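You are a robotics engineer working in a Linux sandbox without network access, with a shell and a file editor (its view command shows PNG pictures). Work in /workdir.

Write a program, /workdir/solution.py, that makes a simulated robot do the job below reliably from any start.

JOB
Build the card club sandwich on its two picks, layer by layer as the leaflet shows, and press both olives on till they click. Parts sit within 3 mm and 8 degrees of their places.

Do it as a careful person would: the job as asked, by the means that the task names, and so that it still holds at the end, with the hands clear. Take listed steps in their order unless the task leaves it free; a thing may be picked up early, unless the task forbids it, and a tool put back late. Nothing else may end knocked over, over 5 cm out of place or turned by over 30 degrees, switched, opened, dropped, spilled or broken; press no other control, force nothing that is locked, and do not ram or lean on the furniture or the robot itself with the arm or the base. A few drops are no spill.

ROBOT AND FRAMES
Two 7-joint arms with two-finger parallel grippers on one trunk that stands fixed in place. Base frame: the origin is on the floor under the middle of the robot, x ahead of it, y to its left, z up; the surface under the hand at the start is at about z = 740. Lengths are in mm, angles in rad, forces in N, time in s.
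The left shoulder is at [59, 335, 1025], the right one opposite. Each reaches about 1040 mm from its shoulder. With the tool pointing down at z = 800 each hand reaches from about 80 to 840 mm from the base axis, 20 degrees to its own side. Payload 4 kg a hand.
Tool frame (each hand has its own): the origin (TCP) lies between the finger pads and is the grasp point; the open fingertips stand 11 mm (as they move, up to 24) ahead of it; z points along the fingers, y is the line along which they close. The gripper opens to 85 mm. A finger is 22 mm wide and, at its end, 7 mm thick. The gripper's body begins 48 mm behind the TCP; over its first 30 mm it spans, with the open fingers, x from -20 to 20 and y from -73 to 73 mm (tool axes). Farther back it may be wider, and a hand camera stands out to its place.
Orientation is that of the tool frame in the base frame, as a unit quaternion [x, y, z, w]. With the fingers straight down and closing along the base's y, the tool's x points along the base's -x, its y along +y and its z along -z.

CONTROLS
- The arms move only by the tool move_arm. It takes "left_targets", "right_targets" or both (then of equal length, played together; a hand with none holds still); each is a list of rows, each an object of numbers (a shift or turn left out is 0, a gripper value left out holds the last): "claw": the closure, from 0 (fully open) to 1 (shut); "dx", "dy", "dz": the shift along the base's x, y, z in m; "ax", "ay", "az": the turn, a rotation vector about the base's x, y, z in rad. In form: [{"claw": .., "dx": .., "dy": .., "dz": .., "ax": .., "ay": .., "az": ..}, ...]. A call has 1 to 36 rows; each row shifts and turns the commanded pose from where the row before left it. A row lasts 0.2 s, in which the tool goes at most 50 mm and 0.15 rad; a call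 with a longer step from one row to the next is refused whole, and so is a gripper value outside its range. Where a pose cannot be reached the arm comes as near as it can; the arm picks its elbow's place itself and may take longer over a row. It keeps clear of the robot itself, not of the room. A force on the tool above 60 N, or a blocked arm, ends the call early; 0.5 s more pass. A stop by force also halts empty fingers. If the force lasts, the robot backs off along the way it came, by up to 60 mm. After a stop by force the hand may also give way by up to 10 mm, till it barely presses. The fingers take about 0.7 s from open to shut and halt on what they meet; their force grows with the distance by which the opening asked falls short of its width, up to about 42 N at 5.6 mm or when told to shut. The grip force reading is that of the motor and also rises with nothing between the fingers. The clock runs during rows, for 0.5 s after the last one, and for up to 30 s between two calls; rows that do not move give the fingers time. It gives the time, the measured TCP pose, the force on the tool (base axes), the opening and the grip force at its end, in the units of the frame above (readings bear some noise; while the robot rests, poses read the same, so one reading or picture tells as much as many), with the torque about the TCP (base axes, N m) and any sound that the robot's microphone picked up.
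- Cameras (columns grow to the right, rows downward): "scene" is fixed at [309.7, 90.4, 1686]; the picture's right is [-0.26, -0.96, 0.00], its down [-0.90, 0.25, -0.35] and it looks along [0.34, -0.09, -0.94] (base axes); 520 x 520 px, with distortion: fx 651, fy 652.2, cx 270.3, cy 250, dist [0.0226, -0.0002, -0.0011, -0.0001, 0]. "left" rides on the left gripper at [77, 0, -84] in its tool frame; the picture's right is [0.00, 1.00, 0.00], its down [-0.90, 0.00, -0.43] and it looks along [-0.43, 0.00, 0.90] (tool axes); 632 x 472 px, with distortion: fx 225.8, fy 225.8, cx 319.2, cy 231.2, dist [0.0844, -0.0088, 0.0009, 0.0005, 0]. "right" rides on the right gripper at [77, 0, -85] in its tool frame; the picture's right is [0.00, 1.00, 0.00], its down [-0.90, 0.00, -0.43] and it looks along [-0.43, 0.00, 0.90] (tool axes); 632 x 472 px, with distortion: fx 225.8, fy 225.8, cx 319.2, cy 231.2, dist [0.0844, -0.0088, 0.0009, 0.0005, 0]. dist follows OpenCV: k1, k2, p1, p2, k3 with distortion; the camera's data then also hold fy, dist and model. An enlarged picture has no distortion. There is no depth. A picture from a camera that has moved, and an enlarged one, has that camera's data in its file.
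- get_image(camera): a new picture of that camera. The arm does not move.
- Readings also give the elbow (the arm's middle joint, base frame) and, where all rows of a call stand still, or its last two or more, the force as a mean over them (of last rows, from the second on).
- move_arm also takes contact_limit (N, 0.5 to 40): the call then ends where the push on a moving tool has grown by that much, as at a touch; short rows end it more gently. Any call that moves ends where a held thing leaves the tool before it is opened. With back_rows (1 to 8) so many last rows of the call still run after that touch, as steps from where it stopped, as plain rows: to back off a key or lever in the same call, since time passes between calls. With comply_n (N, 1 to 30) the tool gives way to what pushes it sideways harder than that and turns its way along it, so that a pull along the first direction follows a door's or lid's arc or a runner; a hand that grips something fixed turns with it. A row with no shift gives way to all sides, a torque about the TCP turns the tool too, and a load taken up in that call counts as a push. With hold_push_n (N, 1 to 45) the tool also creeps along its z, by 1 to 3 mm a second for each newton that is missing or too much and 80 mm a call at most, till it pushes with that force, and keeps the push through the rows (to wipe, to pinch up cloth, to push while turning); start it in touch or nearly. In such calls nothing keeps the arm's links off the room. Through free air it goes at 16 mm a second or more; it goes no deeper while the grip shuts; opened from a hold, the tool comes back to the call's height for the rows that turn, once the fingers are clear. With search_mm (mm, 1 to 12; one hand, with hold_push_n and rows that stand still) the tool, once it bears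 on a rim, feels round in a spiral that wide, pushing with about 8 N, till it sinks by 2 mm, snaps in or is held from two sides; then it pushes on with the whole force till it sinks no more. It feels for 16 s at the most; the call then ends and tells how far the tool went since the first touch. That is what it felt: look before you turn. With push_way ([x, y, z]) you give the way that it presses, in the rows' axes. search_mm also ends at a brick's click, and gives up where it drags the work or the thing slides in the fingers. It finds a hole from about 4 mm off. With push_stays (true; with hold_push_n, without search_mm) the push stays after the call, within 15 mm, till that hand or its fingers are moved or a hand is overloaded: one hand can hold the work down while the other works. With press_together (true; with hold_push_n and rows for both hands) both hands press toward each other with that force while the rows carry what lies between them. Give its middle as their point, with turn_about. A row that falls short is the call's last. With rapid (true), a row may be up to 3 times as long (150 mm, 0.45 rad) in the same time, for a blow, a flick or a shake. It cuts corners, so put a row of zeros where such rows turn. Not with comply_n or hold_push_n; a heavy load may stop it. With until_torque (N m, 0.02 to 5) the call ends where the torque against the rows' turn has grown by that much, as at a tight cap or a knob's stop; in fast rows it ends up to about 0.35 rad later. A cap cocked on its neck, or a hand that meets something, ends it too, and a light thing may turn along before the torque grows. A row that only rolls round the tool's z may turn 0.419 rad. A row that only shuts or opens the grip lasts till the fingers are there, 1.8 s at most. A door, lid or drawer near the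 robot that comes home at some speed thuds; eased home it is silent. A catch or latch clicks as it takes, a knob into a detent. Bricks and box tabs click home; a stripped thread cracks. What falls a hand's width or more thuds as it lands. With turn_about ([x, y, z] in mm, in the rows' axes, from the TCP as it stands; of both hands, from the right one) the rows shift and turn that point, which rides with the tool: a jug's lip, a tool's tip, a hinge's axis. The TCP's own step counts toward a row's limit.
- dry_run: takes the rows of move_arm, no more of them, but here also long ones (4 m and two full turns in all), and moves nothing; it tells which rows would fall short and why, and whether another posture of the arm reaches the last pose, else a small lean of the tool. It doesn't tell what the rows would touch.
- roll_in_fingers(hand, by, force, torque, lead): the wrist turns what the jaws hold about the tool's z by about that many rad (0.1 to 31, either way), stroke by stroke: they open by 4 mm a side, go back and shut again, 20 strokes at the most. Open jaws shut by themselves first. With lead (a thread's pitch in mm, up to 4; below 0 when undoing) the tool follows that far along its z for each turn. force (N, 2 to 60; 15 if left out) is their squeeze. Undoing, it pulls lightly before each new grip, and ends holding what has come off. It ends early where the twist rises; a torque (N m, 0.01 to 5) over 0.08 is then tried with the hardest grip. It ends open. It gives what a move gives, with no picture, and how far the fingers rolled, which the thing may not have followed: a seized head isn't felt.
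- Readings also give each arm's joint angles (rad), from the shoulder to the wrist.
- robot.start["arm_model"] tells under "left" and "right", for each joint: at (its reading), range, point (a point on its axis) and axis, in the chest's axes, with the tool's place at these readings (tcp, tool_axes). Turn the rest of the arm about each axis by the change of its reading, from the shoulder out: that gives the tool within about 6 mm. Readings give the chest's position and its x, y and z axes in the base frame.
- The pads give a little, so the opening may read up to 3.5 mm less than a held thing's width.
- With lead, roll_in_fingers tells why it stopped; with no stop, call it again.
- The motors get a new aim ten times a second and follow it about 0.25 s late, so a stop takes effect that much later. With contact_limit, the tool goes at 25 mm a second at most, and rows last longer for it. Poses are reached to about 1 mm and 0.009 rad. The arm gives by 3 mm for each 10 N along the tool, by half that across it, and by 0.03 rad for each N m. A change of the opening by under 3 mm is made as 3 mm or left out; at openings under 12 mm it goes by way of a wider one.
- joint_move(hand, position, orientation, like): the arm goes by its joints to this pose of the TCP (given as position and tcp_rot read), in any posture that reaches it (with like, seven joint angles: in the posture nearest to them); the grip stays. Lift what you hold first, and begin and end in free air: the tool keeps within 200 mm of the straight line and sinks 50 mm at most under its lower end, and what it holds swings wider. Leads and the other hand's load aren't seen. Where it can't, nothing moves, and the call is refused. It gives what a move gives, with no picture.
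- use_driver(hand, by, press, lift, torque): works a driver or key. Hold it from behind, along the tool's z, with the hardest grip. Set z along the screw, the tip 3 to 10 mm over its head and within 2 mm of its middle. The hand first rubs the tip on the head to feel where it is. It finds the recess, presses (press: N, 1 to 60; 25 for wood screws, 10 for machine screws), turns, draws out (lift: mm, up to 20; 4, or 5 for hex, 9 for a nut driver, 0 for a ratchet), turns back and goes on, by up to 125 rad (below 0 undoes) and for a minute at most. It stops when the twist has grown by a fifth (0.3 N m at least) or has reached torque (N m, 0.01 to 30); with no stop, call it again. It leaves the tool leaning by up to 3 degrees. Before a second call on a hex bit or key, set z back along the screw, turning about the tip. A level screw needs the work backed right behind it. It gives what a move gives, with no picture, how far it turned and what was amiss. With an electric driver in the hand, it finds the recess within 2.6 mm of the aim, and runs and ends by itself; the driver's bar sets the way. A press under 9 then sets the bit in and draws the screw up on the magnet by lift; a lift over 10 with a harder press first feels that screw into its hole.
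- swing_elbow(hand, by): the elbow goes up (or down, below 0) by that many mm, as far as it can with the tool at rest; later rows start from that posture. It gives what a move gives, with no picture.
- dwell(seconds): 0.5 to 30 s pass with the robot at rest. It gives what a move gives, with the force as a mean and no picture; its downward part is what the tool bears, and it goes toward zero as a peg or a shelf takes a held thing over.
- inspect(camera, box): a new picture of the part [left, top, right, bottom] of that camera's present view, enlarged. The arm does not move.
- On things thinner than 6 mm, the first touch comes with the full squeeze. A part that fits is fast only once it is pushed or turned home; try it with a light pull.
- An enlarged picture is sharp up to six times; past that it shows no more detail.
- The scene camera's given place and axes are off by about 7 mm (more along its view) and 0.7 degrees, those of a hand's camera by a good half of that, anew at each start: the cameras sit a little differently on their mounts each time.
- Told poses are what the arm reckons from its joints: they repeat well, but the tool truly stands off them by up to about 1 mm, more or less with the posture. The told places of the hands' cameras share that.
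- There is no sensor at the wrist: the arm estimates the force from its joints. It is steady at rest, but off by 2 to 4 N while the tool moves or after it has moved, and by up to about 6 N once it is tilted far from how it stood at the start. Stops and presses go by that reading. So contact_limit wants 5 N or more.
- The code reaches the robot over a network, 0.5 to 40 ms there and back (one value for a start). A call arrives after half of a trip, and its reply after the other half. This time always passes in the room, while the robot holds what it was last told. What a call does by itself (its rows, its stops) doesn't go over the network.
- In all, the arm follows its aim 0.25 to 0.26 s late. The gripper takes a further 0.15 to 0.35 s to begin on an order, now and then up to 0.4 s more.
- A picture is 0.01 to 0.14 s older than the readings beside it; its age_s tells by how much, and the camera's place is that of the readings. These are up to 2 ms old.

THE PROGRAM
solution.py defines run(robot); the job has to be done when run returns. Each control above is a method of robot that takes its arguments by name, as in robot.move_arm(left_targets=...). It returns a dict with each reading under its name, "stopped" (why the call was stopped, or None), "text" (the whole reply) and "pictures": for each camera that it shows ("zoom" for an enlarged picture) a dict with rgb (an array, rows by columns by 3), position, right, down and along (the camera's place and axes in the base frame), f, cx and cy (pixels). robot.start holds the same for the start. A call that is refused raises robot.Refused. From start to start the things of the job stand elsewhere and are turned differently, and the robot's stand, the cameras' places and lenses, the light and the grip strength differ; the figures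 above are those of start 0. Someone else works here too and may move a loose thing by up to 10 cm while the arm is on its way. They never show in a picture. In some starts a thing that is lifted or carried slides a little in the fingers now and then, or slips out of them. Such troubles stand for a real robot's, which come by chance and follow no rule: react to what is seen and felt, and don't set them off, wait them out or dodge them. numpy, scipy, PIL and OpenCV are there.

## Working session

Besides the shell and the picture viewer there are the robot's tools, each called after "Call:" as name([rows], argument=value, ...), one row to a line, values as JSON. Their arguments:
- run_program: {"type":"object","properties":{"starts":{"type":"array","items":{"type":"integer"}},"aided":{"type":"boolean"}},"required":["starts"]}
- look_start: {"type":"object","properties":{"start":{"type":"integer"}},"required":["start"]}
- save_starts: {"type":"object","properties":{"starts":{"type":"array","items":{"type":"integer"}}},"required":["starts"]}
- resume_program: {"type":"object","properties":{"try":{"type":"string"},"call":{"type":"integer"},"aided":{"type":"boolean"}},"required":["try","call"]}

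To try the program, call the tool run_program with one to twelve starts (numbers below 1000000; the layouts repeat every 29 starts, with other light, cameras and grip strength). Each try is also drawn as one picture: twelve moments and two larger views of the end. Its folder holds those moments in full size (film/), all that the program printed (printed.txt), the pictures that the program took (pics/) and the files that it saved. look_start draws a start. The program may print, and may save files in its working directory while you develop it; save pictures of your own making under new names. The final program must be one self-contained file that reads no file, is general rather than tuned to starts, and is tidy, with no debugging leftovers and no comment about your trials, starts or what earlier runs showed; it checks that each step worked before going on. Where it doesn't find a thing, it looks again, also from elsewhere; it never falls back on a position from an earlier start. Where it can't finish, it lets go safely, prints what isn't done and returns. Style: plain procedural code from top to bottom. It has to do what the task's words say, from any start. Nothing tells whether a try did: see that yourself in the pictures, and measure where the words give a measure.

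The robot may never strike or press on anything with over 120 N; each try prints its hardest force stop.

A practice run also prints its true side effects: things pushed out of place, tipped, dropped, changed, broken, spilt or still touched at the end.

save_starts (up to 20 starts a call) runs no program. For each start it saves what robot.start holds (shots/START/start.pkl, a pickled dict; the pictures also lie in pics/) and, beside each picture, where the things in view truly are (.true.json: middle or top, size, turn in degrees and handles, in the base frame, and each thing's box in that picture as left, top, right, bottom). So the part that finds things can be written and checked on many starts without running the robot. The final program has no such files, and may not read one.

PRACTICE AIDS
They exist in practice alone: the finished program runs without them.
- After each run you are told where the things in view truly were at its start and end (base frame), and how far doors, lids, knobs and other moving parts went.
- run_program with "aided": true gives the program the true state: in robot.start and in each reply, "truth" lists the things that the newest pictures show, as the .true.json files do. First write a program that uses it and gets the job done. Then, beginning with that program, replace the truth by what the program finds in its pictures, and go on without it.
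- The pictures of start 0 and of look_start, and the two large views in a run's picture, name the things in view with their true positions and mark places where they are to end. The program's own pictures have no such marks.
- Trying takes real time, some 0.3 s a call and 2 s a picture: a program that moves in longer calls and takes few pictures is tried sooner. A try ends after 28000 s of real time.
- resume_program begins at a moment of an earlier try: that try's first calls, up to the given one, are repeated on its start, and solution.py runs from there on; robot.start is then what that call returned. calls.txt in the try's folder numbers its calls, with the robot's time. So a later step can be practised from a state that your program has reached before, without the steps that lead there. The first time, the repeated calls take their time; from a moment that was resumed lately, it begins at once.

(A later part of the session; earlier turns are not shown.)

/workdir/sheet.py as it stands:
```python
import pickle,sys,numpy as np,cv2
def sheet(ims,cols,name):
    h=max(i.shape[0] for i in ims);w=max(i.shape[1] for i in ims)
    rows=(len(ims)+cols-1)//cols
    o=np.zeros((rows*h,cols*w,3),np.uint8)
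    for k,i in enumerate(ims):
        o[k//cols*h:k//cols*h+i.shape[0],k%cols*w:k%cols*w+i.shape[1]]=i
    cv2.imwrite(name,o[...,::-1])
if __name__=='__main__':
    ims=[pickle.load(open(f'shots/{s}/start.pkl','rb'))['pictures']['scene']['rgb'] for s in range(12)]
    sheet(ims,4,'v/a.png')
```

View /workdir/v/a.png

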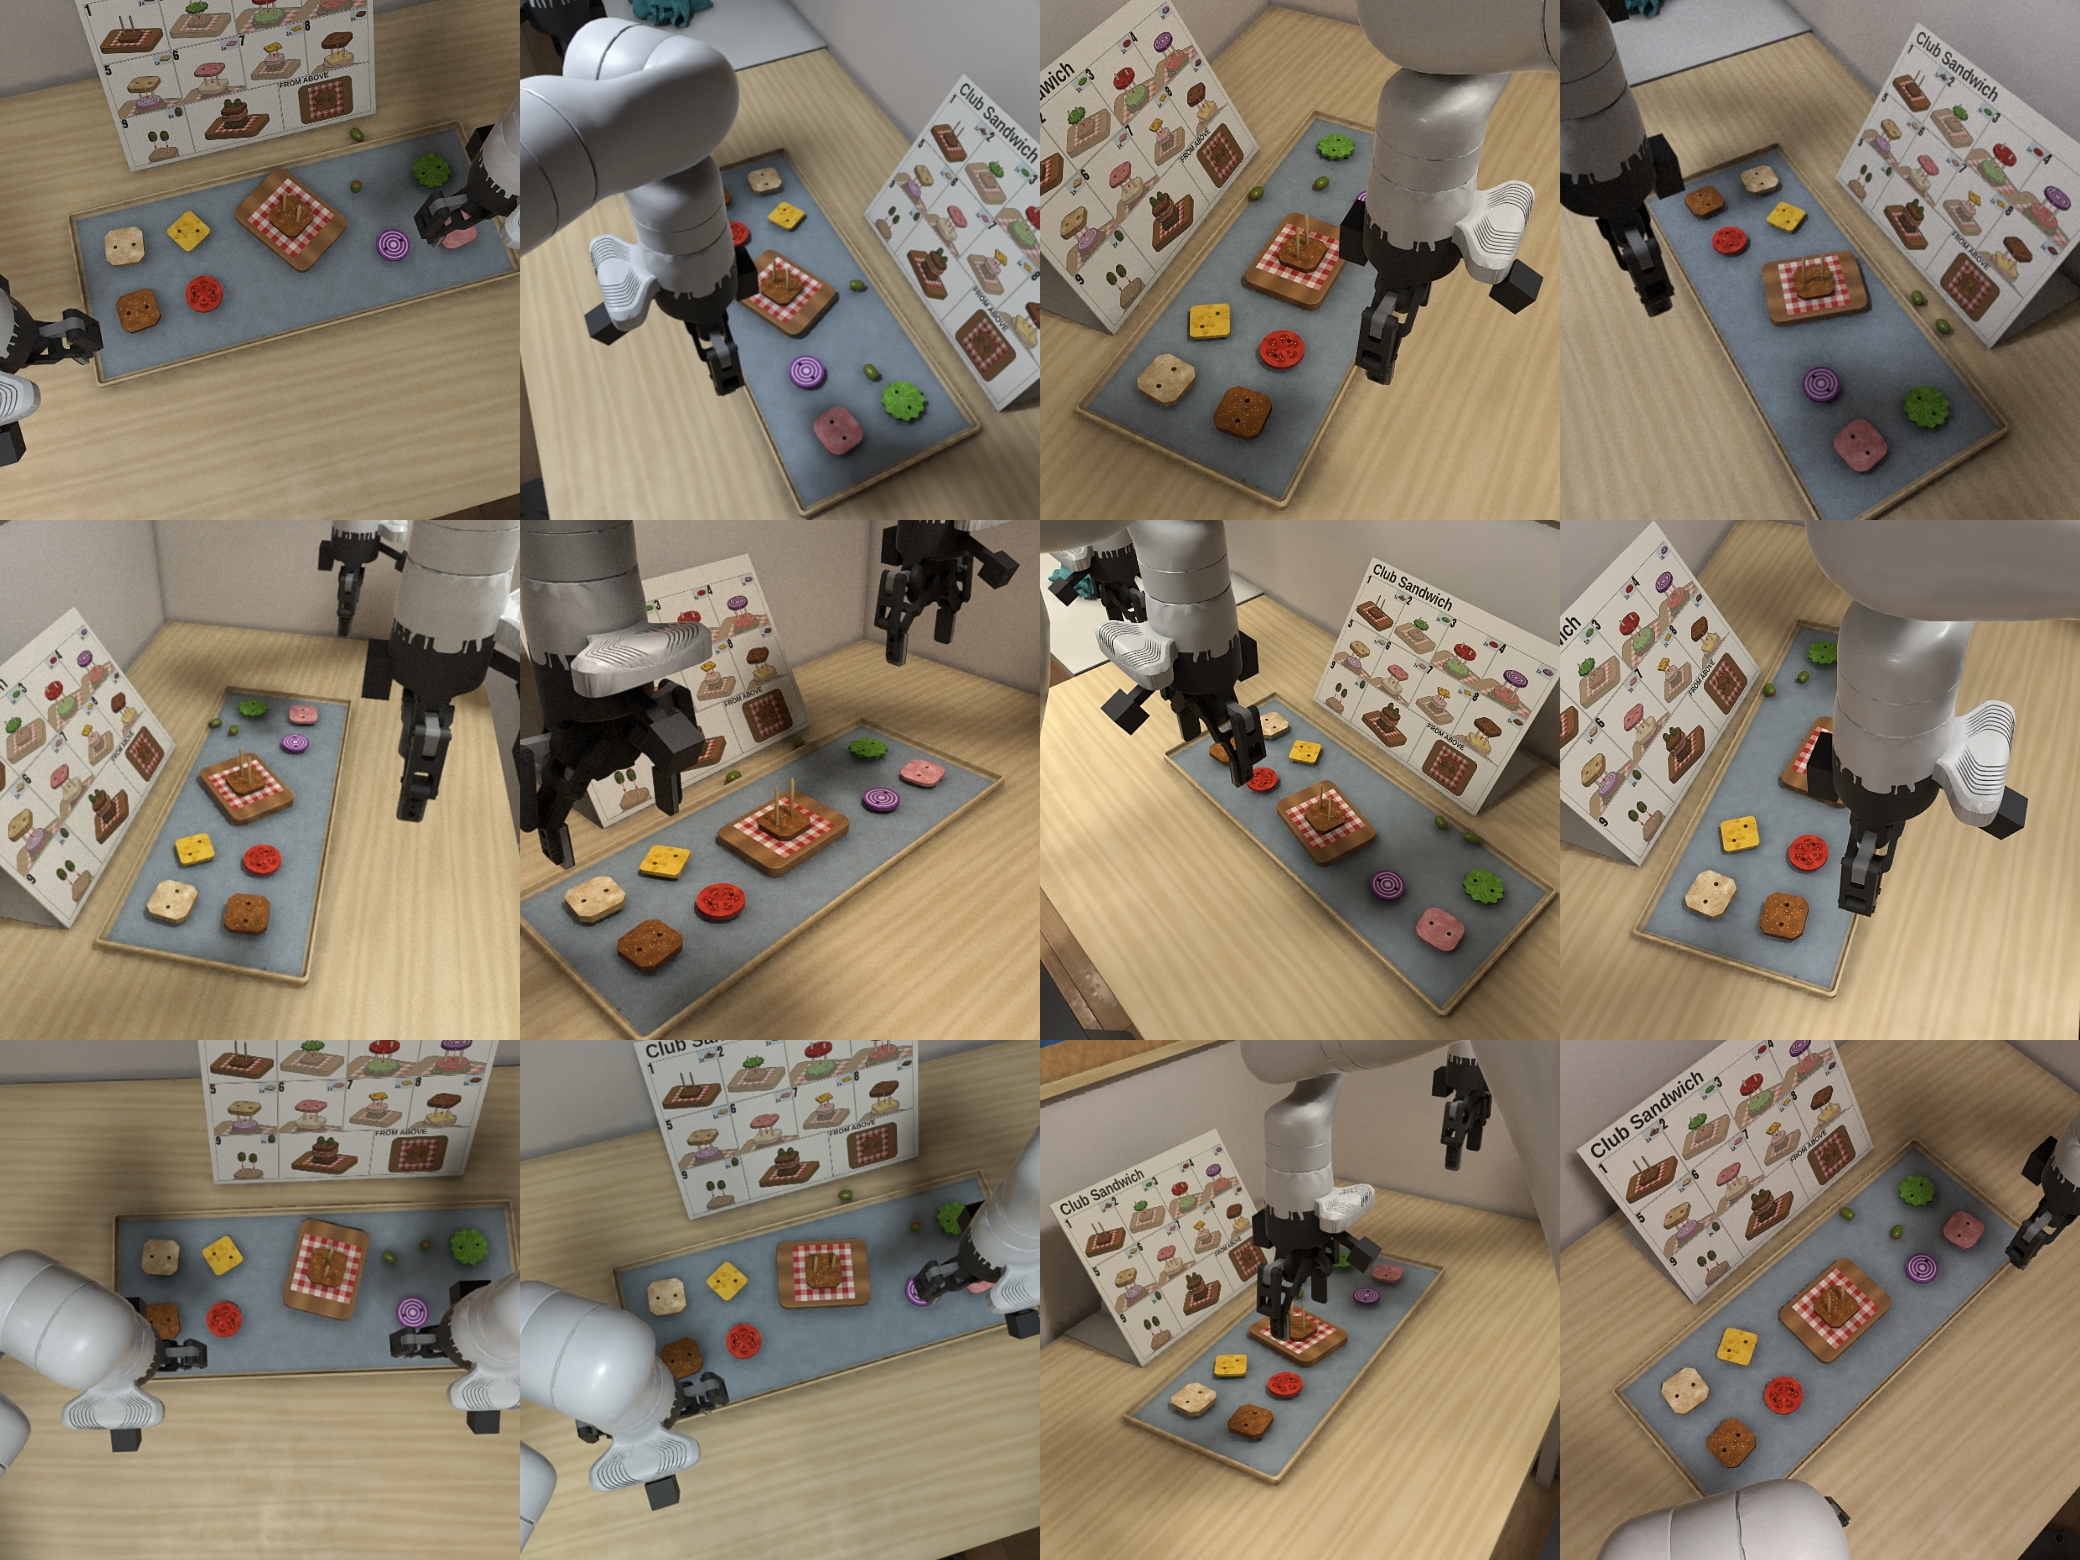

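```bash
cd /workdir; cat > lib0.py <<'E'
import numpy as np, cv2, pickle
from scipy.spatial.transform import Rotation as Rot
S={}
def note(r):
    S['last']=r
    return r
def pose(hand):
    r=S['last']
    return np.array(r[hand+'_position'],float), Rot.from_quat(r[hand+'_tcp_rot'])
def down(yaw=0.0,tilt=0.0):
    return Rot.from_euler('z',yaw)*Rot.from_euler('y',tilt)*Rot.from_quat([0,1,0,0])
def go(robot,hand,p,R=None,claw=None,step=40,**kw):
    p0,R0=pose(hand)
    d=np.array(p,float)-p0
    w=(R*R0.inv()).as_rotvec() if R is not None else np.zeros(3)
    n=int(max(1,np.ceil(np.linalg.norm(d)/step),np.ceil(np.linalg.norm(w)/0.14)))
    row=dict(dx=d[0]/n/1e3,dy=d[1]/n/1e3,dz=d[2]/n/1e3,ax=w[0]/n,ay=w[1]/n,az=w[2]/n)
    if claw is not None: row['claw']=claw
    return note(robot.move_arm(**{hand+'_targets':[row]*n},**kw))
def save(name,pic):
    cv2.imwrite(name+'.png',pic['rgb'][...,::-1])
    pickle.dump(pic,open(name+'.pkl','wb'))
E
cat lib0.py > solution.py; cat >> solution.py <<'E'
def run(robot):
    note(robot.start)
    print(robot.start.get('truth'))
    r=robot.inspect(camera='scene',box=[60,0,400,190]); print(r['text']); print({k:v for k,v in r['pictures']['zoom'].items() if k!='rgb'}, r['pictures']['zoom']['rgb'].shape)
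    r=go(robot,'right',[700,-90,1000],down(0,-0.7)); print(r['text'], r['pictures'].keys())
    r=robot.get_image(camera='right')
    r=robot.inspect(camera='right',box=[200,60,440,300])
    r=go(robot,'right',[683,-49,900],down(0)); print(r['text'])
    r=robot.inspect(camera='right',box=[260,150,380,270]);print({k:v for k,v in r['pictures']['zoom'].items() if k!='rgb'}, r['pictures']['zoom']['rgb'].shape)
    r=go(robot,'right',[710,-165,830],down(0)); print(r['text'])
    r=robot.inspect(camera='right',box=[270,200,370,300])
    r=go(robot,'right',[790,-197,830],down(0)); print(r['text'])
    r=robot.inspect(camera='right',box=[270,200,370,300])
    r=go(robot,'right',[705,-290,830],down(0)); print(r['text'])
    r=robot.inspect(camera='right',box=[260,180,380,300])
E
```

```text
(no output)
```

Call:
run_program(starts=[0], aided=true)

```text
start 0: the program ran to its end; ended at 10 s after 12 calls; force stops 0; side effects: none; picture: runs/004_start0/film.png
truly, at the start (base frame, mm): sandwich board with two picks middle [683.0, -49.0, 788.0], turned -147.0 degrees; card lettuce leaf middle [705.0, -290.0, 755.0], turned -82.0 degrees; card tomato round middle [600.0, 110.0, 756.0], turned -102.0 degrees; card onion round middle [600.0, -190.0, 755.0], turned -75.0 degrees; pale card toast middle [705.0, 210.0, 757.0], turned -96.0 degrees; thick card ham middle [600.0, -290.0, 755.0], turned -80.0 degrees; thick card cheese middle [705.0, 110.0, 755.0], turned -104.0 degrees; seeded card toast middle [600.0, 210.0, 757.0], turned -85.0 degrees; wooden olive middle [710.0, -165.0, 757.0], turned 90.0 degrees; wooden olive middle [803.0, -197.0, 749.0], turned -150.0 degrees; sandwich project tray middle [645.0, -40.0, 748.0], turned -90.0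 degrees
truly, at the end (base frame, mm): sandwich board with two picks middle [683.0, -49.0, 788.0], turned -147.0 degrees; card lettuce leaf middle [705.0, -290.0, 755.0], turned -82.0 degrees; card tomato round middle [600.0, 110.0, 756.0], turned -102.0 degrees; card onion round middle [600.0, -190.0, 755.0], turned -75.0 degrees; pale card toast middle [705.0, 210.0, 757.0], turned -96.0 degrees; thick card ham middle [600.0, -290.0, 755.0], turned -80.0 degrees; thick card cheese middle [705.0, 110.0, 755.0], turned -104.0 degrees; seeded card toast middle [600.0, 210.0, 757.0], turned -85.0 degrees; wooden olive middle [710.0, -165.0, 757.0], turned 90.0 degrees; wooden olive middle [803.0, -197.0, 749.0], turned -150.0 degrees; sandwich project tray middle [645.0, -40.0, 748.0], turned -90.0 degrees; club sandwich leaflet middle [932.0, -31.0, 873.0], turned -90.0 degrees
: 318.9, 'age_s': 0.047} (472, 632, 3)
t: 5.6
left_position: [470.4, 271.5, 1090.5]
left_tcp_rot: [-0.001, 1.0, 0.0, -0.001]
left_ft_force: [0.7, -0.4, -0.8]
left_moment: [-0.03, 0.07, -0.06]
left_finger_gap: 85.1
left_finger_force: 0.0
left_joint angles: [-0.229, 0.286, -0.503, 1.417, 0.136, 1.475, 2.869]
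left_elbow: [170.8, 362.1, 1429.0]
right_position: [709.6, -164.4, 829.9]
right_tcp_rot: [0.001, 1.0, 0.0, 0.0]
right_ft_force: [-1.2, 2.5, -0.2]
right_moment: [-0.33, -0.28, 0.08]
right_finger_gap: 85.1
right_finger_force: 0.0
right_joint angles: [0.045, 1.15, -0.679, 0.771, 0.625, 1.365, 2.632]
right_elbow: [443.1, -320.0, 1200.0]
right joints allow a turn about the tool's z of: [6.109, -0.524]
chest position: [-0.1, -0.1, 1024.9]
chest axes: [[1.0, 0.0, 0.0], [0.0, 1.0, 0.0], [0.0, 0.0, 1.0]]
t: 7.8
left_position: [470.4, 271.5, 1090.5]
left_tcp_rot: [-0.001, 1.0, 0.0, -0.001]
left_ft_force: [-0.1, -0.1, -1.0]
left_moment: [0.04, -0.15, -0.02]
left_finger_gap: 85.1
left_finger_force: 0.1
left_joint angles: [-0.227, 0.286, -0.503, 1.417, 0.136, 1.475, 2.869]
left_elbow: [170.8, 362.1, 1429.0]
right_position: [774.9, -193.0, 829.7]
right_tcp_rot: [-0.004, 1.0, 0.002, 0.004]
right_ft_force: [-1.9, 2.2, -0.4]
right_moment: [-0.39, -0.26, -0.01]
right_finger_gap: 85.1
right_finger_force: 0.0
right_joint angles: [0.176, 1.405, -0.641, 0.056, 0.634, 1.684, 2.939]
right_elbow: [469.2, -264.0, 1098.1]
right hand out of reach, approached as far as the arm can: row 3 (row 3: joint 4 at its end (1 is at the shoulder); short by 16.0 mm and 0.0 rad)
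right joints allow a turn about the tool's z of: [5.934, 0.0]
chest position: [-0.1, -0.1, 1024.9]
chest axes: [[1.0, 0.0, 0.0], [0.0, 1.0, 0.0], [0.0, 0.0, 1.0]]
t: 10.3
left_position: [470.4, 271.6, 1090.6]
left_tcp_rot: [-0.001, 1.0, 0.0, -0.001]
left_ft_force: [1.2, -0.6, -1.0]
left_moment: [0.18, 0.06, 0.03]
left_finger_gap: 85.1
left_finger_force: 0.1
left_joint angles: [-0.229, 0.286, -0.503, 1.417, 0.136, 1.475, 2.869]
left_elbow: [170.8, 362.1, 1429.0]
right_position: [705.5, -288.9, 829.2]
right_tcp_rot: [0.0, 1.0, 0.0, 0.0]
right_ft_force: [-0.8, 3.9, -0.2]
right_moment: [-0.48, -0.32, -0.01]
right_finger_gap: 85.1
right_finger_force: 0.0
right_joint angles: [-0.168, 1.084, -0.641, 0.925, 0.583, 1.283, 2.789]
right_elbow: [424.1, -398.1, 1225.0]
right joints allow a turn about the tool's z of: [6.283, -0.349]
chest position: [-0.1, -0.1, 1024.9]
chest axes: [[1.0, 0.0, 0.0], [0.0, 1.0, 0.0], [0.0, 0.0, 1.0]]
```

```bash
cd /workdir; ls -R runs/004_start0; cat runs/004_start0/calls.txt; head -c 6000 runs/004_start0/printed.txt | tail -c 3500
```

```text
runs/004_start0:
calls.txt
film
film.png
pics
printed.txt
solution.py

runs/004_start0/film:
00_0s.png
01_0s.png
02_0s.png
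03_6s.png
04_6s.png
05_6s.png
06_6s.png
07_6s.png
08_6s.png
09_10s.png
10_10s.png
11_10s.png

runs/004_start0/pics:
000_left.json
000_left.png
000_right.json
000_right.png
000_scene.json
000_scene.png
001_zoom.json
001_zoom.png
003_right.json
003_right.png
004_zoom.json
004_zoom.png
006_zoom.json
006_zoom.png
009_zoom.json
009_zoom.png
011_zoom.json
011_zoom.png
013_zoom.json
013_zoom.png
1 0.1 s inspect
2 1.8 s move_arm
3 1.8 s get_image
4 1.8 s inspect
5 3.5 s move_arm
6 3.5 s inspect
7 5.6 s move_arm
8 5.6 s inspect
9 7.8 s move_arm
10 7.8 s inspect
11 10.3 s move_arm
12 10.3 s inspect
: [299.1, -290.2, 1369.2]
right joints allow a turn about the tool's z of: [6.283, -1.222]
chest position: [-0.1, -0.1, 1024.9]
chest axes: [[1.0, 0.0, 0.0], [0.0, 1.0, 0.0], [0.0, 0.0, 1.0]] dict_keys([])
t: 3.5
left_position: [470.4, 271.7, 1090.6]
left_tcp_rot: [-0.001, 1.0, 0.0, 0.0]
left_ft_force: [0.8, -0.2, -1.3]
left_moment: [-0.09, 0.07, -0.03]
left_finger_gap: 85.1
left_finger_force: 0.0
left_joint angles: [-0.229, 0.284, -0.503, 1.417, 0.136, 1.475, 2.869]
left_elbow: [170.8, 362.1, 1429.0]
right_position: [683.6, -49.5, 899.9]
right_tcp_rot: [0.001, 1.0, 0.001, 0.0]
right_ft_force: [-0.6, 0.8, 2.0]
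right_moment: [0.01, -0.07, 0.25]
right_finger_gap: 85.1
right_finger_force: 0.1
right_joint angles: [0.274, 1.138, -0.689, 0.534, 0.614, 1.574, 2.536]
right_elbow: [428.1, -233.2, 1205.0]
right joints allow a turn about the tool's z of: [5.76, -0.524]
chest position: [0.0, 0.0, 1024.9]
chest axes: [[1.0, 0.0, -0.0001], [0.0, 1.0, -0.0001], [0.0001, 0.0001, 1.0]]
{'position': array([607. , -50.4, 984. ]), 'right': array([0.0013, 1.    , 0.0037]), 'down': array([ 0.9029, -0.0028,  0.4299]), 'along': array([ 0.4299,  0.0028, -0.9029]), 'f': 895.1, 'cx': 312.9, 'cy': 318.9, 'age_s': 0.047} (472, 632, 3)
t: 5.6
left_position: [470.4, 271.5, 1090.5]
left_tcp_rot: [-0.001, 1.0, 0.0, -0.001]
left_ft_force: [0.7, -0.4, -0.8]
left_moment: [-0.03, 0.07, -0.06]
left_finger_gap: 85.1
left_finger_force: 0.0
left_joint angles: [-0.229, 0.286, -0.503, 1.417, 0.136, 1.475, 2.869]
left_elbow: [170.8, 362.1, 1429.0]
right_position: [709.6, -164.4, 829.9]
right_tcp_rot: [0.001, 1.0, 0.0, 0.0]
right_ft_force: [-1.2, 2.5, -0.2]
right_moment: [-0.33, -0.28, 0.08]
right_finger_gap: 85.1
right_finger_force: 0.0
right_joint angles: [0.045, 1.15, -0.679, 0.771, 0.625, 1.365, 2.632]
right_elbow: [443.1, -320.0, 1200.0]
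right joints allow a turn about the tool's z of: [6.109, -0.524]
chest position: [-0.1, -0.1, 1024.9]
chest axes: [[1.0, 0.0, 0.0], [0.0, 1.0, 0.0], [0.0, 0.0, 1.0]]
t: 7.8
left_position: [470.4, 271.5, 1090.5]
left_tcp_rot: [-0.001, 1.0, 0.0, -0.001]
left_ft_force: [-0.1, -0.1, -1.0]
left_moment: [0.04, -0.15, -0.02]
left_finger_gap: 85.1
left_finger_force: 0.1
left_joint angles: [-0.227, 0.286, -0.503, 1.417, 0.136, 1.475, 2.869]
left_elbow: [170.8, 362.1, 1429.0]
right_position: [774.9, -193.0, 829.7]
right_tcp_rot: [-0.004, 1.0, 0.002, 0.004]
right_ft_force: [-1.9, 2.2, -0.4]
right_moment: [-0.39, -0.26, -0.01]
right_finger_gap: 85.1
right_finger_force: 0.0
right_joint angles: [0.176, 1.405, -0.641, 0.056, 0.634, 1.684, 2.939]
right_elbow: [469.2, -264.0, 1098.1]
right hand out of reach, approached as far as the arm can: row 3 (row 3: joint 4 at its end (1 is at the shoulder); short by 16.0 mm and 0.0 rad)
right joints allow a turn about the tool's z of: [5.934, 0.0]
chest position: [-0.1, -0.1, 1024.9]
chest axes: [[1.0, 0.0, 0.0], [0.0, 1.0, 0.0], [0.0, 0.0, 1.0]]
t: 10.3
left_position: [470.4, 271.6, 1090.6]
left_tcp_rot: [-0.001, 1.0, 0.0, -0.001]
left_ft_force: [1.2, -0.6, -1.0]
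left_moment: [0.18, 0.06, 0.03]
left_finger_gap: 85.1
left_finger_force: 0.1
left_joint angles: [-0.229, 0.286, -0.503, 1.417, 0.136, 1.475, 2.869]
left_elbow: [170.8, 362.1, 1429.0]
right_position: [705.5, -288.9, 829.2]
right_tcp_rot: [0.0, 1.0, 0.0, 0.0]
right_ft_force: [-0.8, 3.9, -0.2]
right_moment: [-0.48, -0.32, -0.01]
right_finger_gap: 85.1
right_finger_force: 0.0
right_joint angles: [-0.168, 1.084, -0.641, 0.925, 0.583, 1.283, 2.789]
right_elbow: [42
```

View /workdir/runs/004_start0/pics/004_zoom.png

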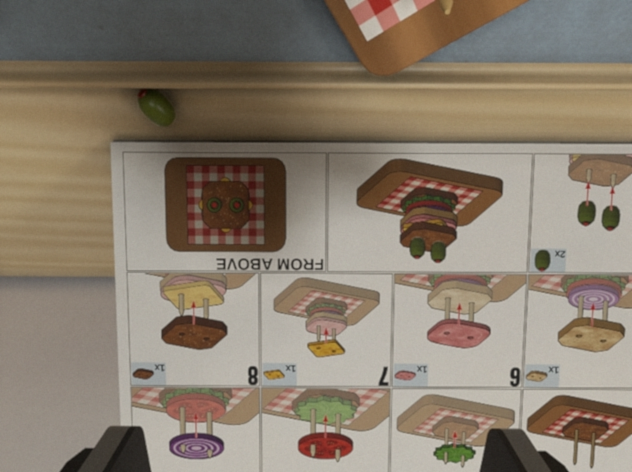

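```bash
cd /workdir; cat > sh.py <<'E'
import sys,cv2,numpy as np
from sheet import sheet
cols=int(sys.argv[1]); sc=float(sys.argv[2])
ims=[]
for f in sys.argv[3:]:
    i=cv2.imread(f)[...,::-1].copy()
    if sc!=1: i=cv2.resize(i,None,fx=sc,fy=sc,interpolation=cv2.INTER_AREA if sc<1 else cv2.INTER_CUBIC)
    cv2.putText(i,f.split('/')[-1][:-4],(3,14),0,0.5,(255,255,0),1)
    ims.append(i)
sheet(ims,cols,'v/a.png')
E
P=runs/004_start0/pics; python3 sh.py 3 1 $P/001_zoom.png $P/003_right.png $P/006_zoom.png $P/009_zoom.png $P/011_zoom.png $P/013_zoom.png
```

```text
(no output)
```

View /workdir/v/a.png

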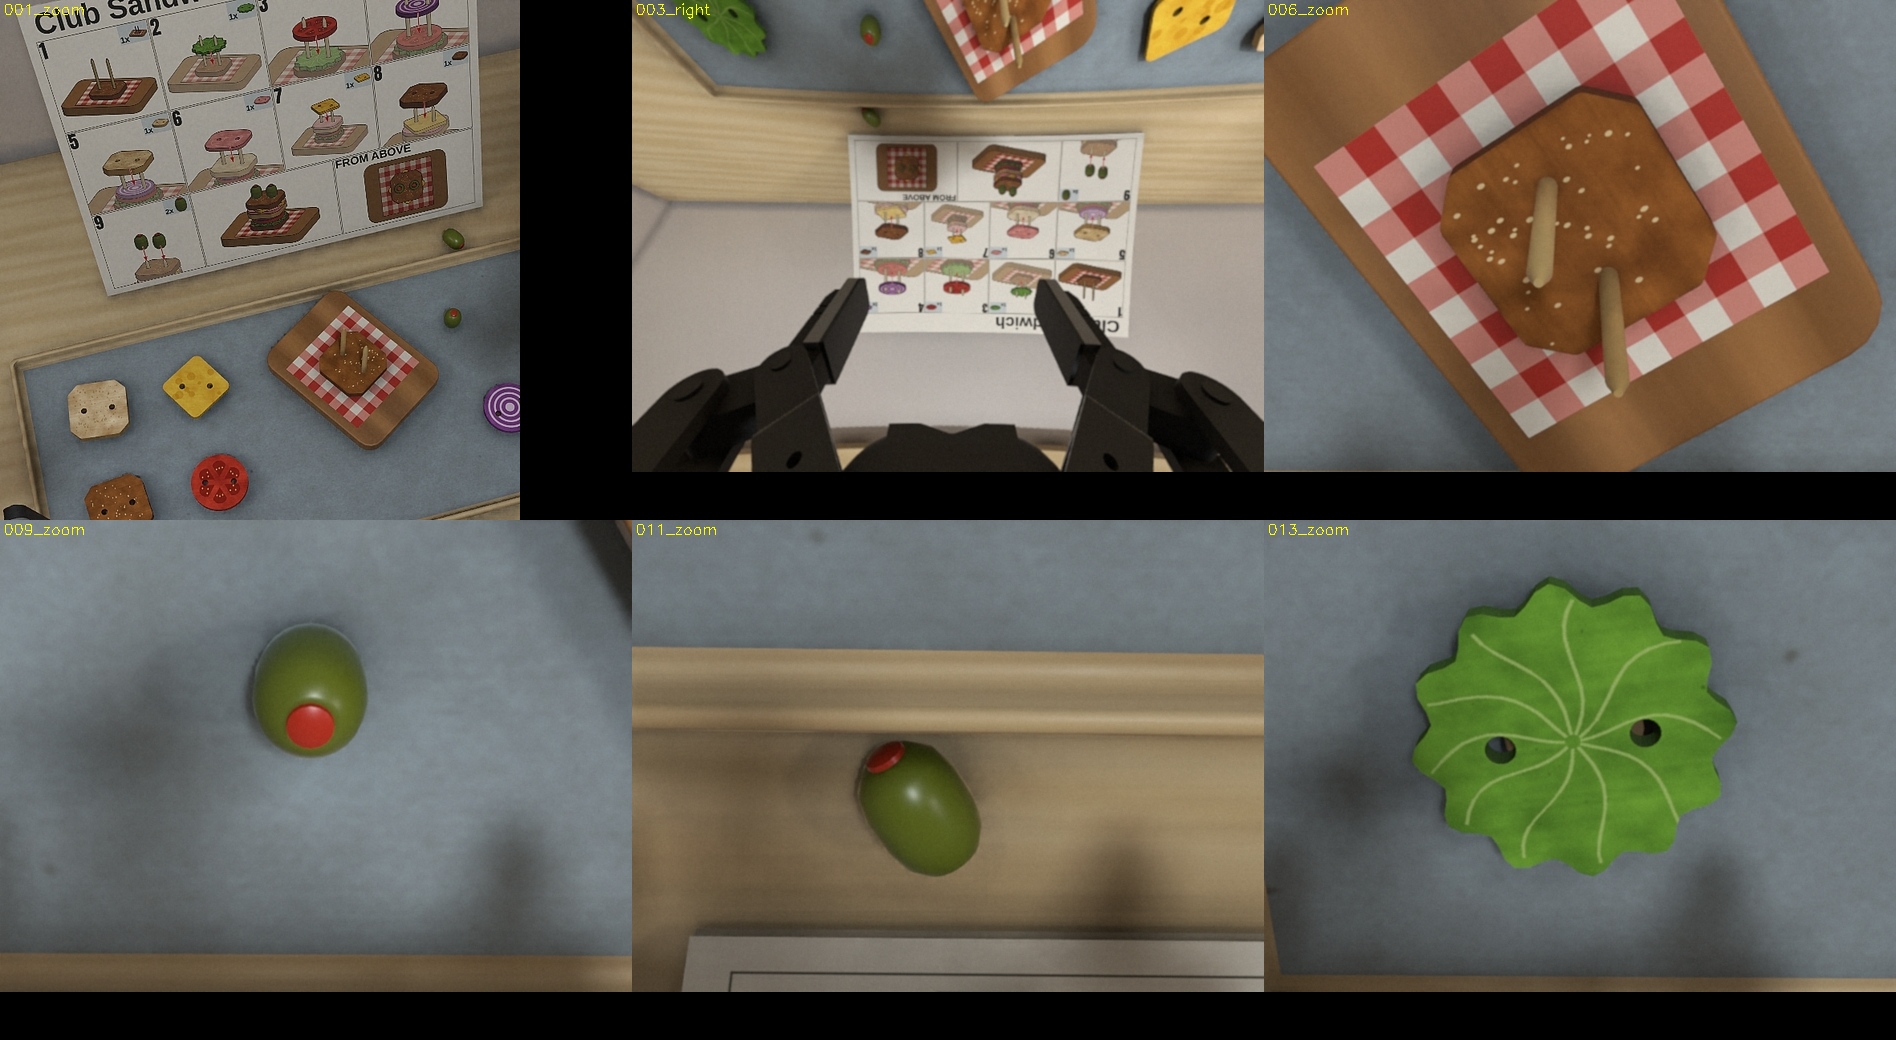

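```bash
cd /workdir; cat > lib0.py <<'E'
import numpy as np, cv2, pickle
from scipy.spatial.transform import Rotation as Rot
S={'yaw':{'left':0.,'right':0.},'tilt':{'left':0.,'right':0.}}
def note(r):
    S['last']=r
    return r
def pose(hand):
    r=S['last']
    return np.array(r[hand+'_position'],float), Rot.from_quat(r[hand+'_tcp_rot'])
def ori(yaw=0.0,tilt=0.0):
    return Rot.from_euler('z',yaw,degrees=True)*Rot.from_euler('y',-tilt,degrees=True)*Rot.from_quat([0,1,0,0])
def go(robot,hand,p,yaw=None,tilt=None,claw=None,step=40,**kw):
    p0,R0=pose(hand)
    y0,t0=S['yaw'][hand],S['tilt'][hand]
    yaw=y0 if yaw is None else yaw; tilt=t0 if tilt is None else tilt
    d=np.array(p,float)-p0
    n=int(max(1,np.ceil(np.linalg.norm(d)/step),np.ceil(np.hypot(yaw-y0,tilt-t0)/7.5)))
    rows=[];Rp=R0
    for i in range(1,n+1):
        R=ori(y0+(yaw-y0)*i/n,t0+(tilt-t0)*i/n)
        w=(R*Rp.inv()).as_rotvec();Rp=R
        row=dict(dx=d[0]/n/1e3,dy=d[1]/n/1e3,dz=d[2]/n/1e3,ax=w[0],ay=w[1],az=w[2])
        if claw is not None: row['claw']=claw
        rows.append(row)
    rows.append({'dx':0})
    for k in range(0,len(rows),36):
        r=note(robot.move_arm(**{hand+'_targets':rows[k:k+36]},**kw))
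    S['yaw'][hand]=yaw;S['tilt'][hand]=tilt
    extra=[l for l in r['text'].split('\n') if not l.startswith(('left_','right_','chest','t:'))]
    print(hand,'->',np.round(p,1),yaw,tilt,'at',r[hand+'_position'],r[hand+'_joint angles'],'elbow',r[hand+'_elbow'],'F',r[hand+'_ft_force'],'gap',r[hand+'_finger_gap'],r[hand+'_finger_force'],r['stopped'],extra)
    return r
def save(name,r):
    pic=list(r['pictures'].values())[0]
    cv2.imwrite(name+'.png',pic['rgb'][...,::-1])
    pickle.dump(r,open(name+'.pkl','wb'))
def proj(pic,P):
    d=np.asarray(P,float)-pic['position']
    z=d@pic['along']
    return np.stack([pic['cx']+pic['f']*(d@pic['right'])/z,pic['cy']+pic['f']*(d@pic['down'])/z],-1)
def zoom(robot,hand,P,mag,name):
    p,R=pose(hand)
    c=R.inv().apply(np.array(P)-p)-[77,0,-84.5]
    x,y,z=c[1],c@[-0.903,0,-0.43],c@[-0.43,0,0.903]
    u,v=319+225.8*x/z,231+225.8*y/z
    w,h=316/mag,236/mag
    r=robot.inspect(camera=hand,box=[int(u-w),int(v-h),int(u+w),int(v+h)])
    save(name,r);return r
E
cat lib0.py > solution.py; cat >> solution.py <<'E'
def run(robot):
    note(robot.start)
    go(robot,'left',[450,330,1050],90,-110)
    go(robot,'right',[480,-200,1000],0,0)
    zoom(robot,'left',[480,-200,1120],2.6,'hand0')
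    go(robot,'right',[480,-200,1000],-90,0)
    zoom(robot,'left',[480,-200,1120],2.6,'hand1')
    go(robot,'left',[450,30,1000],90,-110)
    for c in (0,0.3,0.4,0.78,1):
        go(robot,'right',[480,-200,1000],-90,0,claw=c)
        note(robot.dwell(seconds=1))
        zoom(robot,'left',[480,-200,1030],2.6,'hand2_%d'%(c*100))
    go(robot,'right',[480,-200,1000],0,0,claw=0.78)
    zoom(robot,'left',[480,-200,1030],2.6,'hand3')
    go(robot,'left',[450,450,1000],90,0)
    go(robot,'right',[520,-200,880],0,35,claw=0)
    go(robot,'right',[540,-200,790],0,35,claw=0)
    zoom(robot,'right',[600,-190,753],4,'ped')
    zoom(robot,'right',[683,-49,790],4,'board')
    go(robot,'right',[540,-200,900],0,35,claw=0)
    go(robot,'right',[750,-100,900],0,60,claw=0)
    zoom(robot,'right',[932,-31,873],2,'leaf')
    zoom(robot,'right',[870,-130,790],6,'leaf2')
    zoom(robot,'right',[870,-30,790],6,'leaf3')
    go(robot,'right',[600,-200,900],-160,0,claw=0)
    go(robot,'right',[810,-197,830],-160,-12,claw=0)
    zoom(robot,'right',[803,-197,749],6,'olive')
    r=robot.dry_run(right_targets=[{'dx':0.1},{'dx':-0.1,'az':1.0}]);print(r)
E
```

```text
(no output)
```

Call:
run_program(starts=[0])

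```text
start 0: the program ran to its end; ended at 45 s after 37 calls; force stops 0; side effects: none; picture: runs/005_start0/film.png
truly, at the start (base frame, mm): sandwich board with two picks middle [683.0, -49.0, 788.0], turned -147.0 degrees; card lettuce leaf middle [705.0, -290.0, 755.0], turned -82.0 degrees; card tomato round middle [600.0, 110.0, 756.0], turned -102.0 degrees; card onion round middle [600.0, -190.0, 755.0], turned -75.0 degrees; pale card toast middle [705.0, 210.0, 757.0], turned -96.0 degrees; thick card ham middle [600.0, -290.0, 755.0], turned -80.0 degrees; thick card cheese middle [705.0, 110.0, 755.0], turned -104.0 degrees; seeded card toast middle [600.0, 210.0, 757.0], turned -85.0 degrees; wooden olive middle [710.0, -165.0, 757.0], turned 90.0 degrees; wooden olive middle [803.0, -197.0, 749.0], turned -150.0 degrees; sandwich project tray middle [645.0, -40.0, 748.0], turned -90.0 degrees
truly, at the end (base frame, mm): sandwich board with two picks middle [683.0, -49.0, 788.0], turned -147.0 degrees; card lettuce leaf middle [705.0, -290.0, 755.0], turned -82.0 degrees; card tomato round middle [600.0, 110.0, 756.0], turned -102.0 degrees; card onion round middle [600.0, -190.0, 755.0], turned -75.0 degrees; pale card toast middle [705.0, 210.0, 757.0], turned -96.0 degrees; thick card ham middle [600.0, -290.0, 755.0], turned -80.0 degrees; thick card cheese middle [705.0, 110.0, 755.0], turned -104.0 degrees; seeded card toast middle [600.0, 210.0, 757.0], turned -85.0 degrees; wooden olive middle [710.0, -165.0, 757.0], turned 90.0 degrees; wooden olive middle [803.0, -197.0, 749.0], turned -150.0 degrees; club sandwich leaflet middle [932.0, -31.0, 873.0], turned -90.0 degrees; sandwich project tray middle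 [645.0, -40.0, 748.0], turned -90.0 degrees
-> [ 480 -200 1000] 0 0 at [480.2, -201.0, 999.1] [-0.264, 0.482, -0.852, 1.562, 0.375, 1.265, 2.503] elbow [241.9, -387.0, 1399.9] F [-1.4, 1.3, -1.0] gap 18.9 0.1 None ["right joints allow a turn about the tool's z of: [6.109, -1.222]"]
left -> [ 450  450 1000] 90 0 at [450.9, 449.6, 1001.9] [-0.475, 0.291, -0.229, 1.67, 0.072, 1.183, 1.799] elbow [163.9, 389.0, 1428.0] F [0.4, -1.3, -0.1] gap 85.1 0.1 None ["left joints allow a turn about the tool's z of: [2.269, -6.109]"]
right -> [ 520 -200  880] 0 35 at [519.9, -199.3, 879.9] [0.012, 0.471, -0.552, 2.234, 1.751, 0.503, 1.072] elbow [247.8, -333.9, 1401.0] F [-0.6, 2.7, 1.2] gap 85.1 0.1 None ["right joints allow a turn about the tool's z of: [4.189, -3.316]"]
right -> [ 540 -200  790] 0 35 at [540.0, -199.9, 790.0] [-0.03, 0.792, -0.597, 2.241, 2.194, 0.719, 0.724] elbow [356.9, -345.1, 1323.0] F [-1.7, 1.5, 0.1] gap 85.1 0.1 None ["right joints allow a turn about the tool's z of: [4.538, -3.316]"]
right -> [ 540 -200  900] 0 35 at [539.9, -199.8, 900.6] [0.01, 0.436, -0.517, 2.159, 1.564, 0.454, 1.292] elbow [235.2, -334.1, 1406.9] F [-1.5, 1.0, -2.0] gap 85.1 0.1 None ["right joints allow a turn about the tool's z of: [4.363, -1.745]"]
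right -> [ 750 -100  900] 0 60 at [750.4, -100.0, 899.8] [0.216, 0.871, -0.447, 1.724, 2.224, 0.799, 0.801] elbow [374.2, -267.0, 1297.9] F [-2.2, 2.3, -1.0] gap 85.1 0.0 None ["right joints allow a turn about the tool's z of: [5.236, -3.665]"]
right -> [ 600 -200  900] -160 0 at [600.0, -199.5, 899.5] [-0.077, 0.791, -0.611, 1.3, 0.461, 1.189, -0.218] elbow [355.0, -359.0, 1324.0] F [-2.2, 0.3, -0.4] gap 85.1 0.0 None ["right joints allow a turn about the tool's z of: [3.84, -3.665]"]
right -> [ 810 -197  830] -160 -12 at [810.8, -197.0, 830.7] [0.042, 1.227, -0.538, 0.539, 0.496, 1.236, 0.044] elbow [455.1, -320.0, 1170.2] F [-2.6, 1.9, 0.5] gap 85.1 0.0 None ["right joints allow a turn about the tool's z of: [3.316, -3.142]"]
{'stopped': None, 'text': 'right hand would fall short: row 1, 2 (row 1: joint 4 at its end (1 is at the shoulder); short by 70.0 mm and 0.0 rad; no clear posture reaches the last pose from here; it does with the tool turned by [0.14, -0.209, -0.035] rad about the base axes)', 'right hand would fall short': 'row 1, 2 (row 1: joint 4 at its end (1 is at the shoulder); short by 70.0 mm and 0.0 rad; no clear posture reaches the last pose from here; it does with the tool turned by [0.14, -0.209, -0.035] rad about the base axes)', 'pictures': {}}
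```

```bash
cd /workdir; R=runs/005_start0; ls $R; cut -c1-260 $R/printed.txt | head -14; python3 sh.py 3 1 $R/{hand0,hand1,hand3,hand2_0,hand2_40,hand2_78}.png; cp v/a.png v/b.png; python3 sh.py 3 1 $R/{ped,board,leaf,leaf2,leaf3,olive}.png
```

```text
board.pkl
board.png
calls.txt
film
film.png
hand0.pkl
hand0.png
hand1.pkl
hand1.png
hand2_0.pkl
hand2_0.png
hand2_100.pkl
hand2_100.png
hand2_30.pkl
hand2_30.png
hand2_40.pkl
hand2_40.png
hand2_78.pkl
hand2_78.png
hand3.pkl
hand3.png
leaf.pkl
leaf.png
leaf2.pkl
leaf2.png
leaf3.pkl
leaf3.png
olive.pkl
olive.png
ped.pkl
ped.png
pics
printed.txt
solution.py
left -> [ 450  330 1050] 90 -110 at [449.7, 330.8, 1050.8] [-1.007, 1.168, -0.595, 1.677, -0.888, 1.745, 2.498] elbow [261.2, 659.1, 1192.9] F [0.2, -1.2, -2.1] gap 85.1 0.1 None ["left joints allow a turn about the tool's z of: [1.92, -5.76]"]
right -> [ 480 -200 1000] 0 0 at [479.8, -200.8, 999.9] [-0.267, 0.487, -0.862, 1.557, 0.38, 1.276, 2.492] elbow [244.1, -388.3, 1399.1] F [-1.1, 2.7, 0.3] gap 85.1 0.0 None ["right joints allow a turn about the tool's z of: [6.109, -1.222]"]
right -> [ 480 -200 1000] -90 0 at [480.1, -198.9, 999.6] [-0.033, 0.396, -0.478, 1.566, 0.188, 1.225, 1.093] elbow [219.1, -341.0, 1414.0] F [-2.5, 0.0, -0.5] gap 85.1 0.0 None ["right joints allow a turn about the tool's z of: [4.538, -2.793]"]
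left -> [ 450   30 1000] 90 -110 at [449.1, 29.5, 999.2] [-0.52, 1.37, -0.784, 1.97, -1.295, 1.162, 3.028] elbow [413.0, 541.0, 1112.9] F [0.3, -1.8, -1.5] gap 85.1 0.1 None ["left joints allow a turn about the tool's z of: [0.0, -6.109]"]
right -> [ 480 -200 1000] -90 0 at [479.6, -200.1, 1000.7] [-0.037, 0.394, -0.478, 1.564, 0.187, 1.227, 1.096] elbow [219.2, -342.0, 1414.1] F [-3.1, 0.9, 0.5] gap 85.1 0.1 None ["right joints allow a turn about the tool's z of: [4.538, -2.793]"]
right -> [ 480 -200 1000] -90 0 at [480.7, -199.7, 999.6] [-0.026, 0.401, -0.475, 1.557, 0.195, 1.234, 1.087] elbow [220.9, -340.1, 1413.0] F [-2.4, 0.7, 0.0] gap 59.2 0.0 None ["right joints allow a turn about the tool's z of: [4.538, -2.793]"]
right -> [ 480 -200 1000] -90 0 at [479.5, -200.5, 999.8] [-0.037, 0.394, -0.478, 1.567, 0.187, 1.225, 1.098] elbow [218.9, -341.9, 1413.9] F [-0.9, 1.3, -0.8] gap 51.1 0.0 None ["right joints allow a turn about the tool's z of: [4.538, -2.793]"]
right -> [ 480 -200 1000] -90 0 at [479.9, -199.3, 999.8] [-0.035, 0.396, -0.478, 1.566, 0.188, 1.225, 1.094] elbow [218.9, -341.9, 1413.9] F [-1.9, 1.1, -0.7] gap 18.5 0.1 None ["right joints allow a turn about the tool's z of: [4.538, -2.793]"]
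right -> [ 480 -200 1000] -90 0 at [480.5, -200.7, 1000.8] [-0.037, 0.389, -0.476, 1.571, 0.19, 1.218, 1.094] elbow [217.2, -342.0, 1415.1] F [-1.4, 1.7, 0.5] gap 0.0 31.6 None ["right joints allow a turn about the tool's z of: [4.538, -2.793]"]
right -> [ 480 -200 1000] 0 0 at [480.2, -201.0, 999.1] [-0.264, 0.482, -0.852, 1.562, 0.375, 1.265, 2.503] elbow [241.9, -387.0, 1399.9] F [-1.4, 1.3, -1.0] gap 18.9 0.1 None ["right joints allow a turn about the tool's z of: [6.109, -1.222]"]
left -> [ 450  450 1000] 90 0 at [450.9, 449.6, 1001.9] [-0.475, 0.291, -0.229, 1.67, 0.072, 1.183, 1.799] elbow [163.9, 389.0, 1428.0] F [0.4, -1.3, -0.1] gap 85.1 0.1 None ["left joints allow a turn about the tool's z of: [2.269, -6.109]"]
right -> [ 520 -200  880] 0 35 at [519.9, -199.3, 879.9] [0.012, 0.471, -0.552, 2.234, 1.751, 0.503, 1.072] elbow [247.8, -333.9, 1401.0] F [-0.6, 2.7, 1.2] gap 85.1 0.1 None ["right joints allow a turn about the tool's z of: [4.189, -3.316]"]
right -> [ 540 -200  790] 0 35 at [540.0, -199.9, 790.0] [-0.03, 0.792, -0.597, 2.241, 2.194, 0.719, 0.724] elbow [356.9, -345.1, 1323.0] F [-1.7, 1.5, 0.1] gap 85.1 0.1 None ["right joints allow a turn about the tool's z of: [4.538, -3.316]"]
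right -> [ 540 -200  900] 0 35 at [539.9, -199.8, 900.6] [0.01, 0.436, -0.517, 2.159, 1.564, 0.454, 1.292] elbow [235.2, -334.1, 1406.9] F [-1.5, 1.0, -2.0] gap 85.1 0.1 None ["right joints allow a turn about the tool's z of: [4.363, -1.745]"]
```

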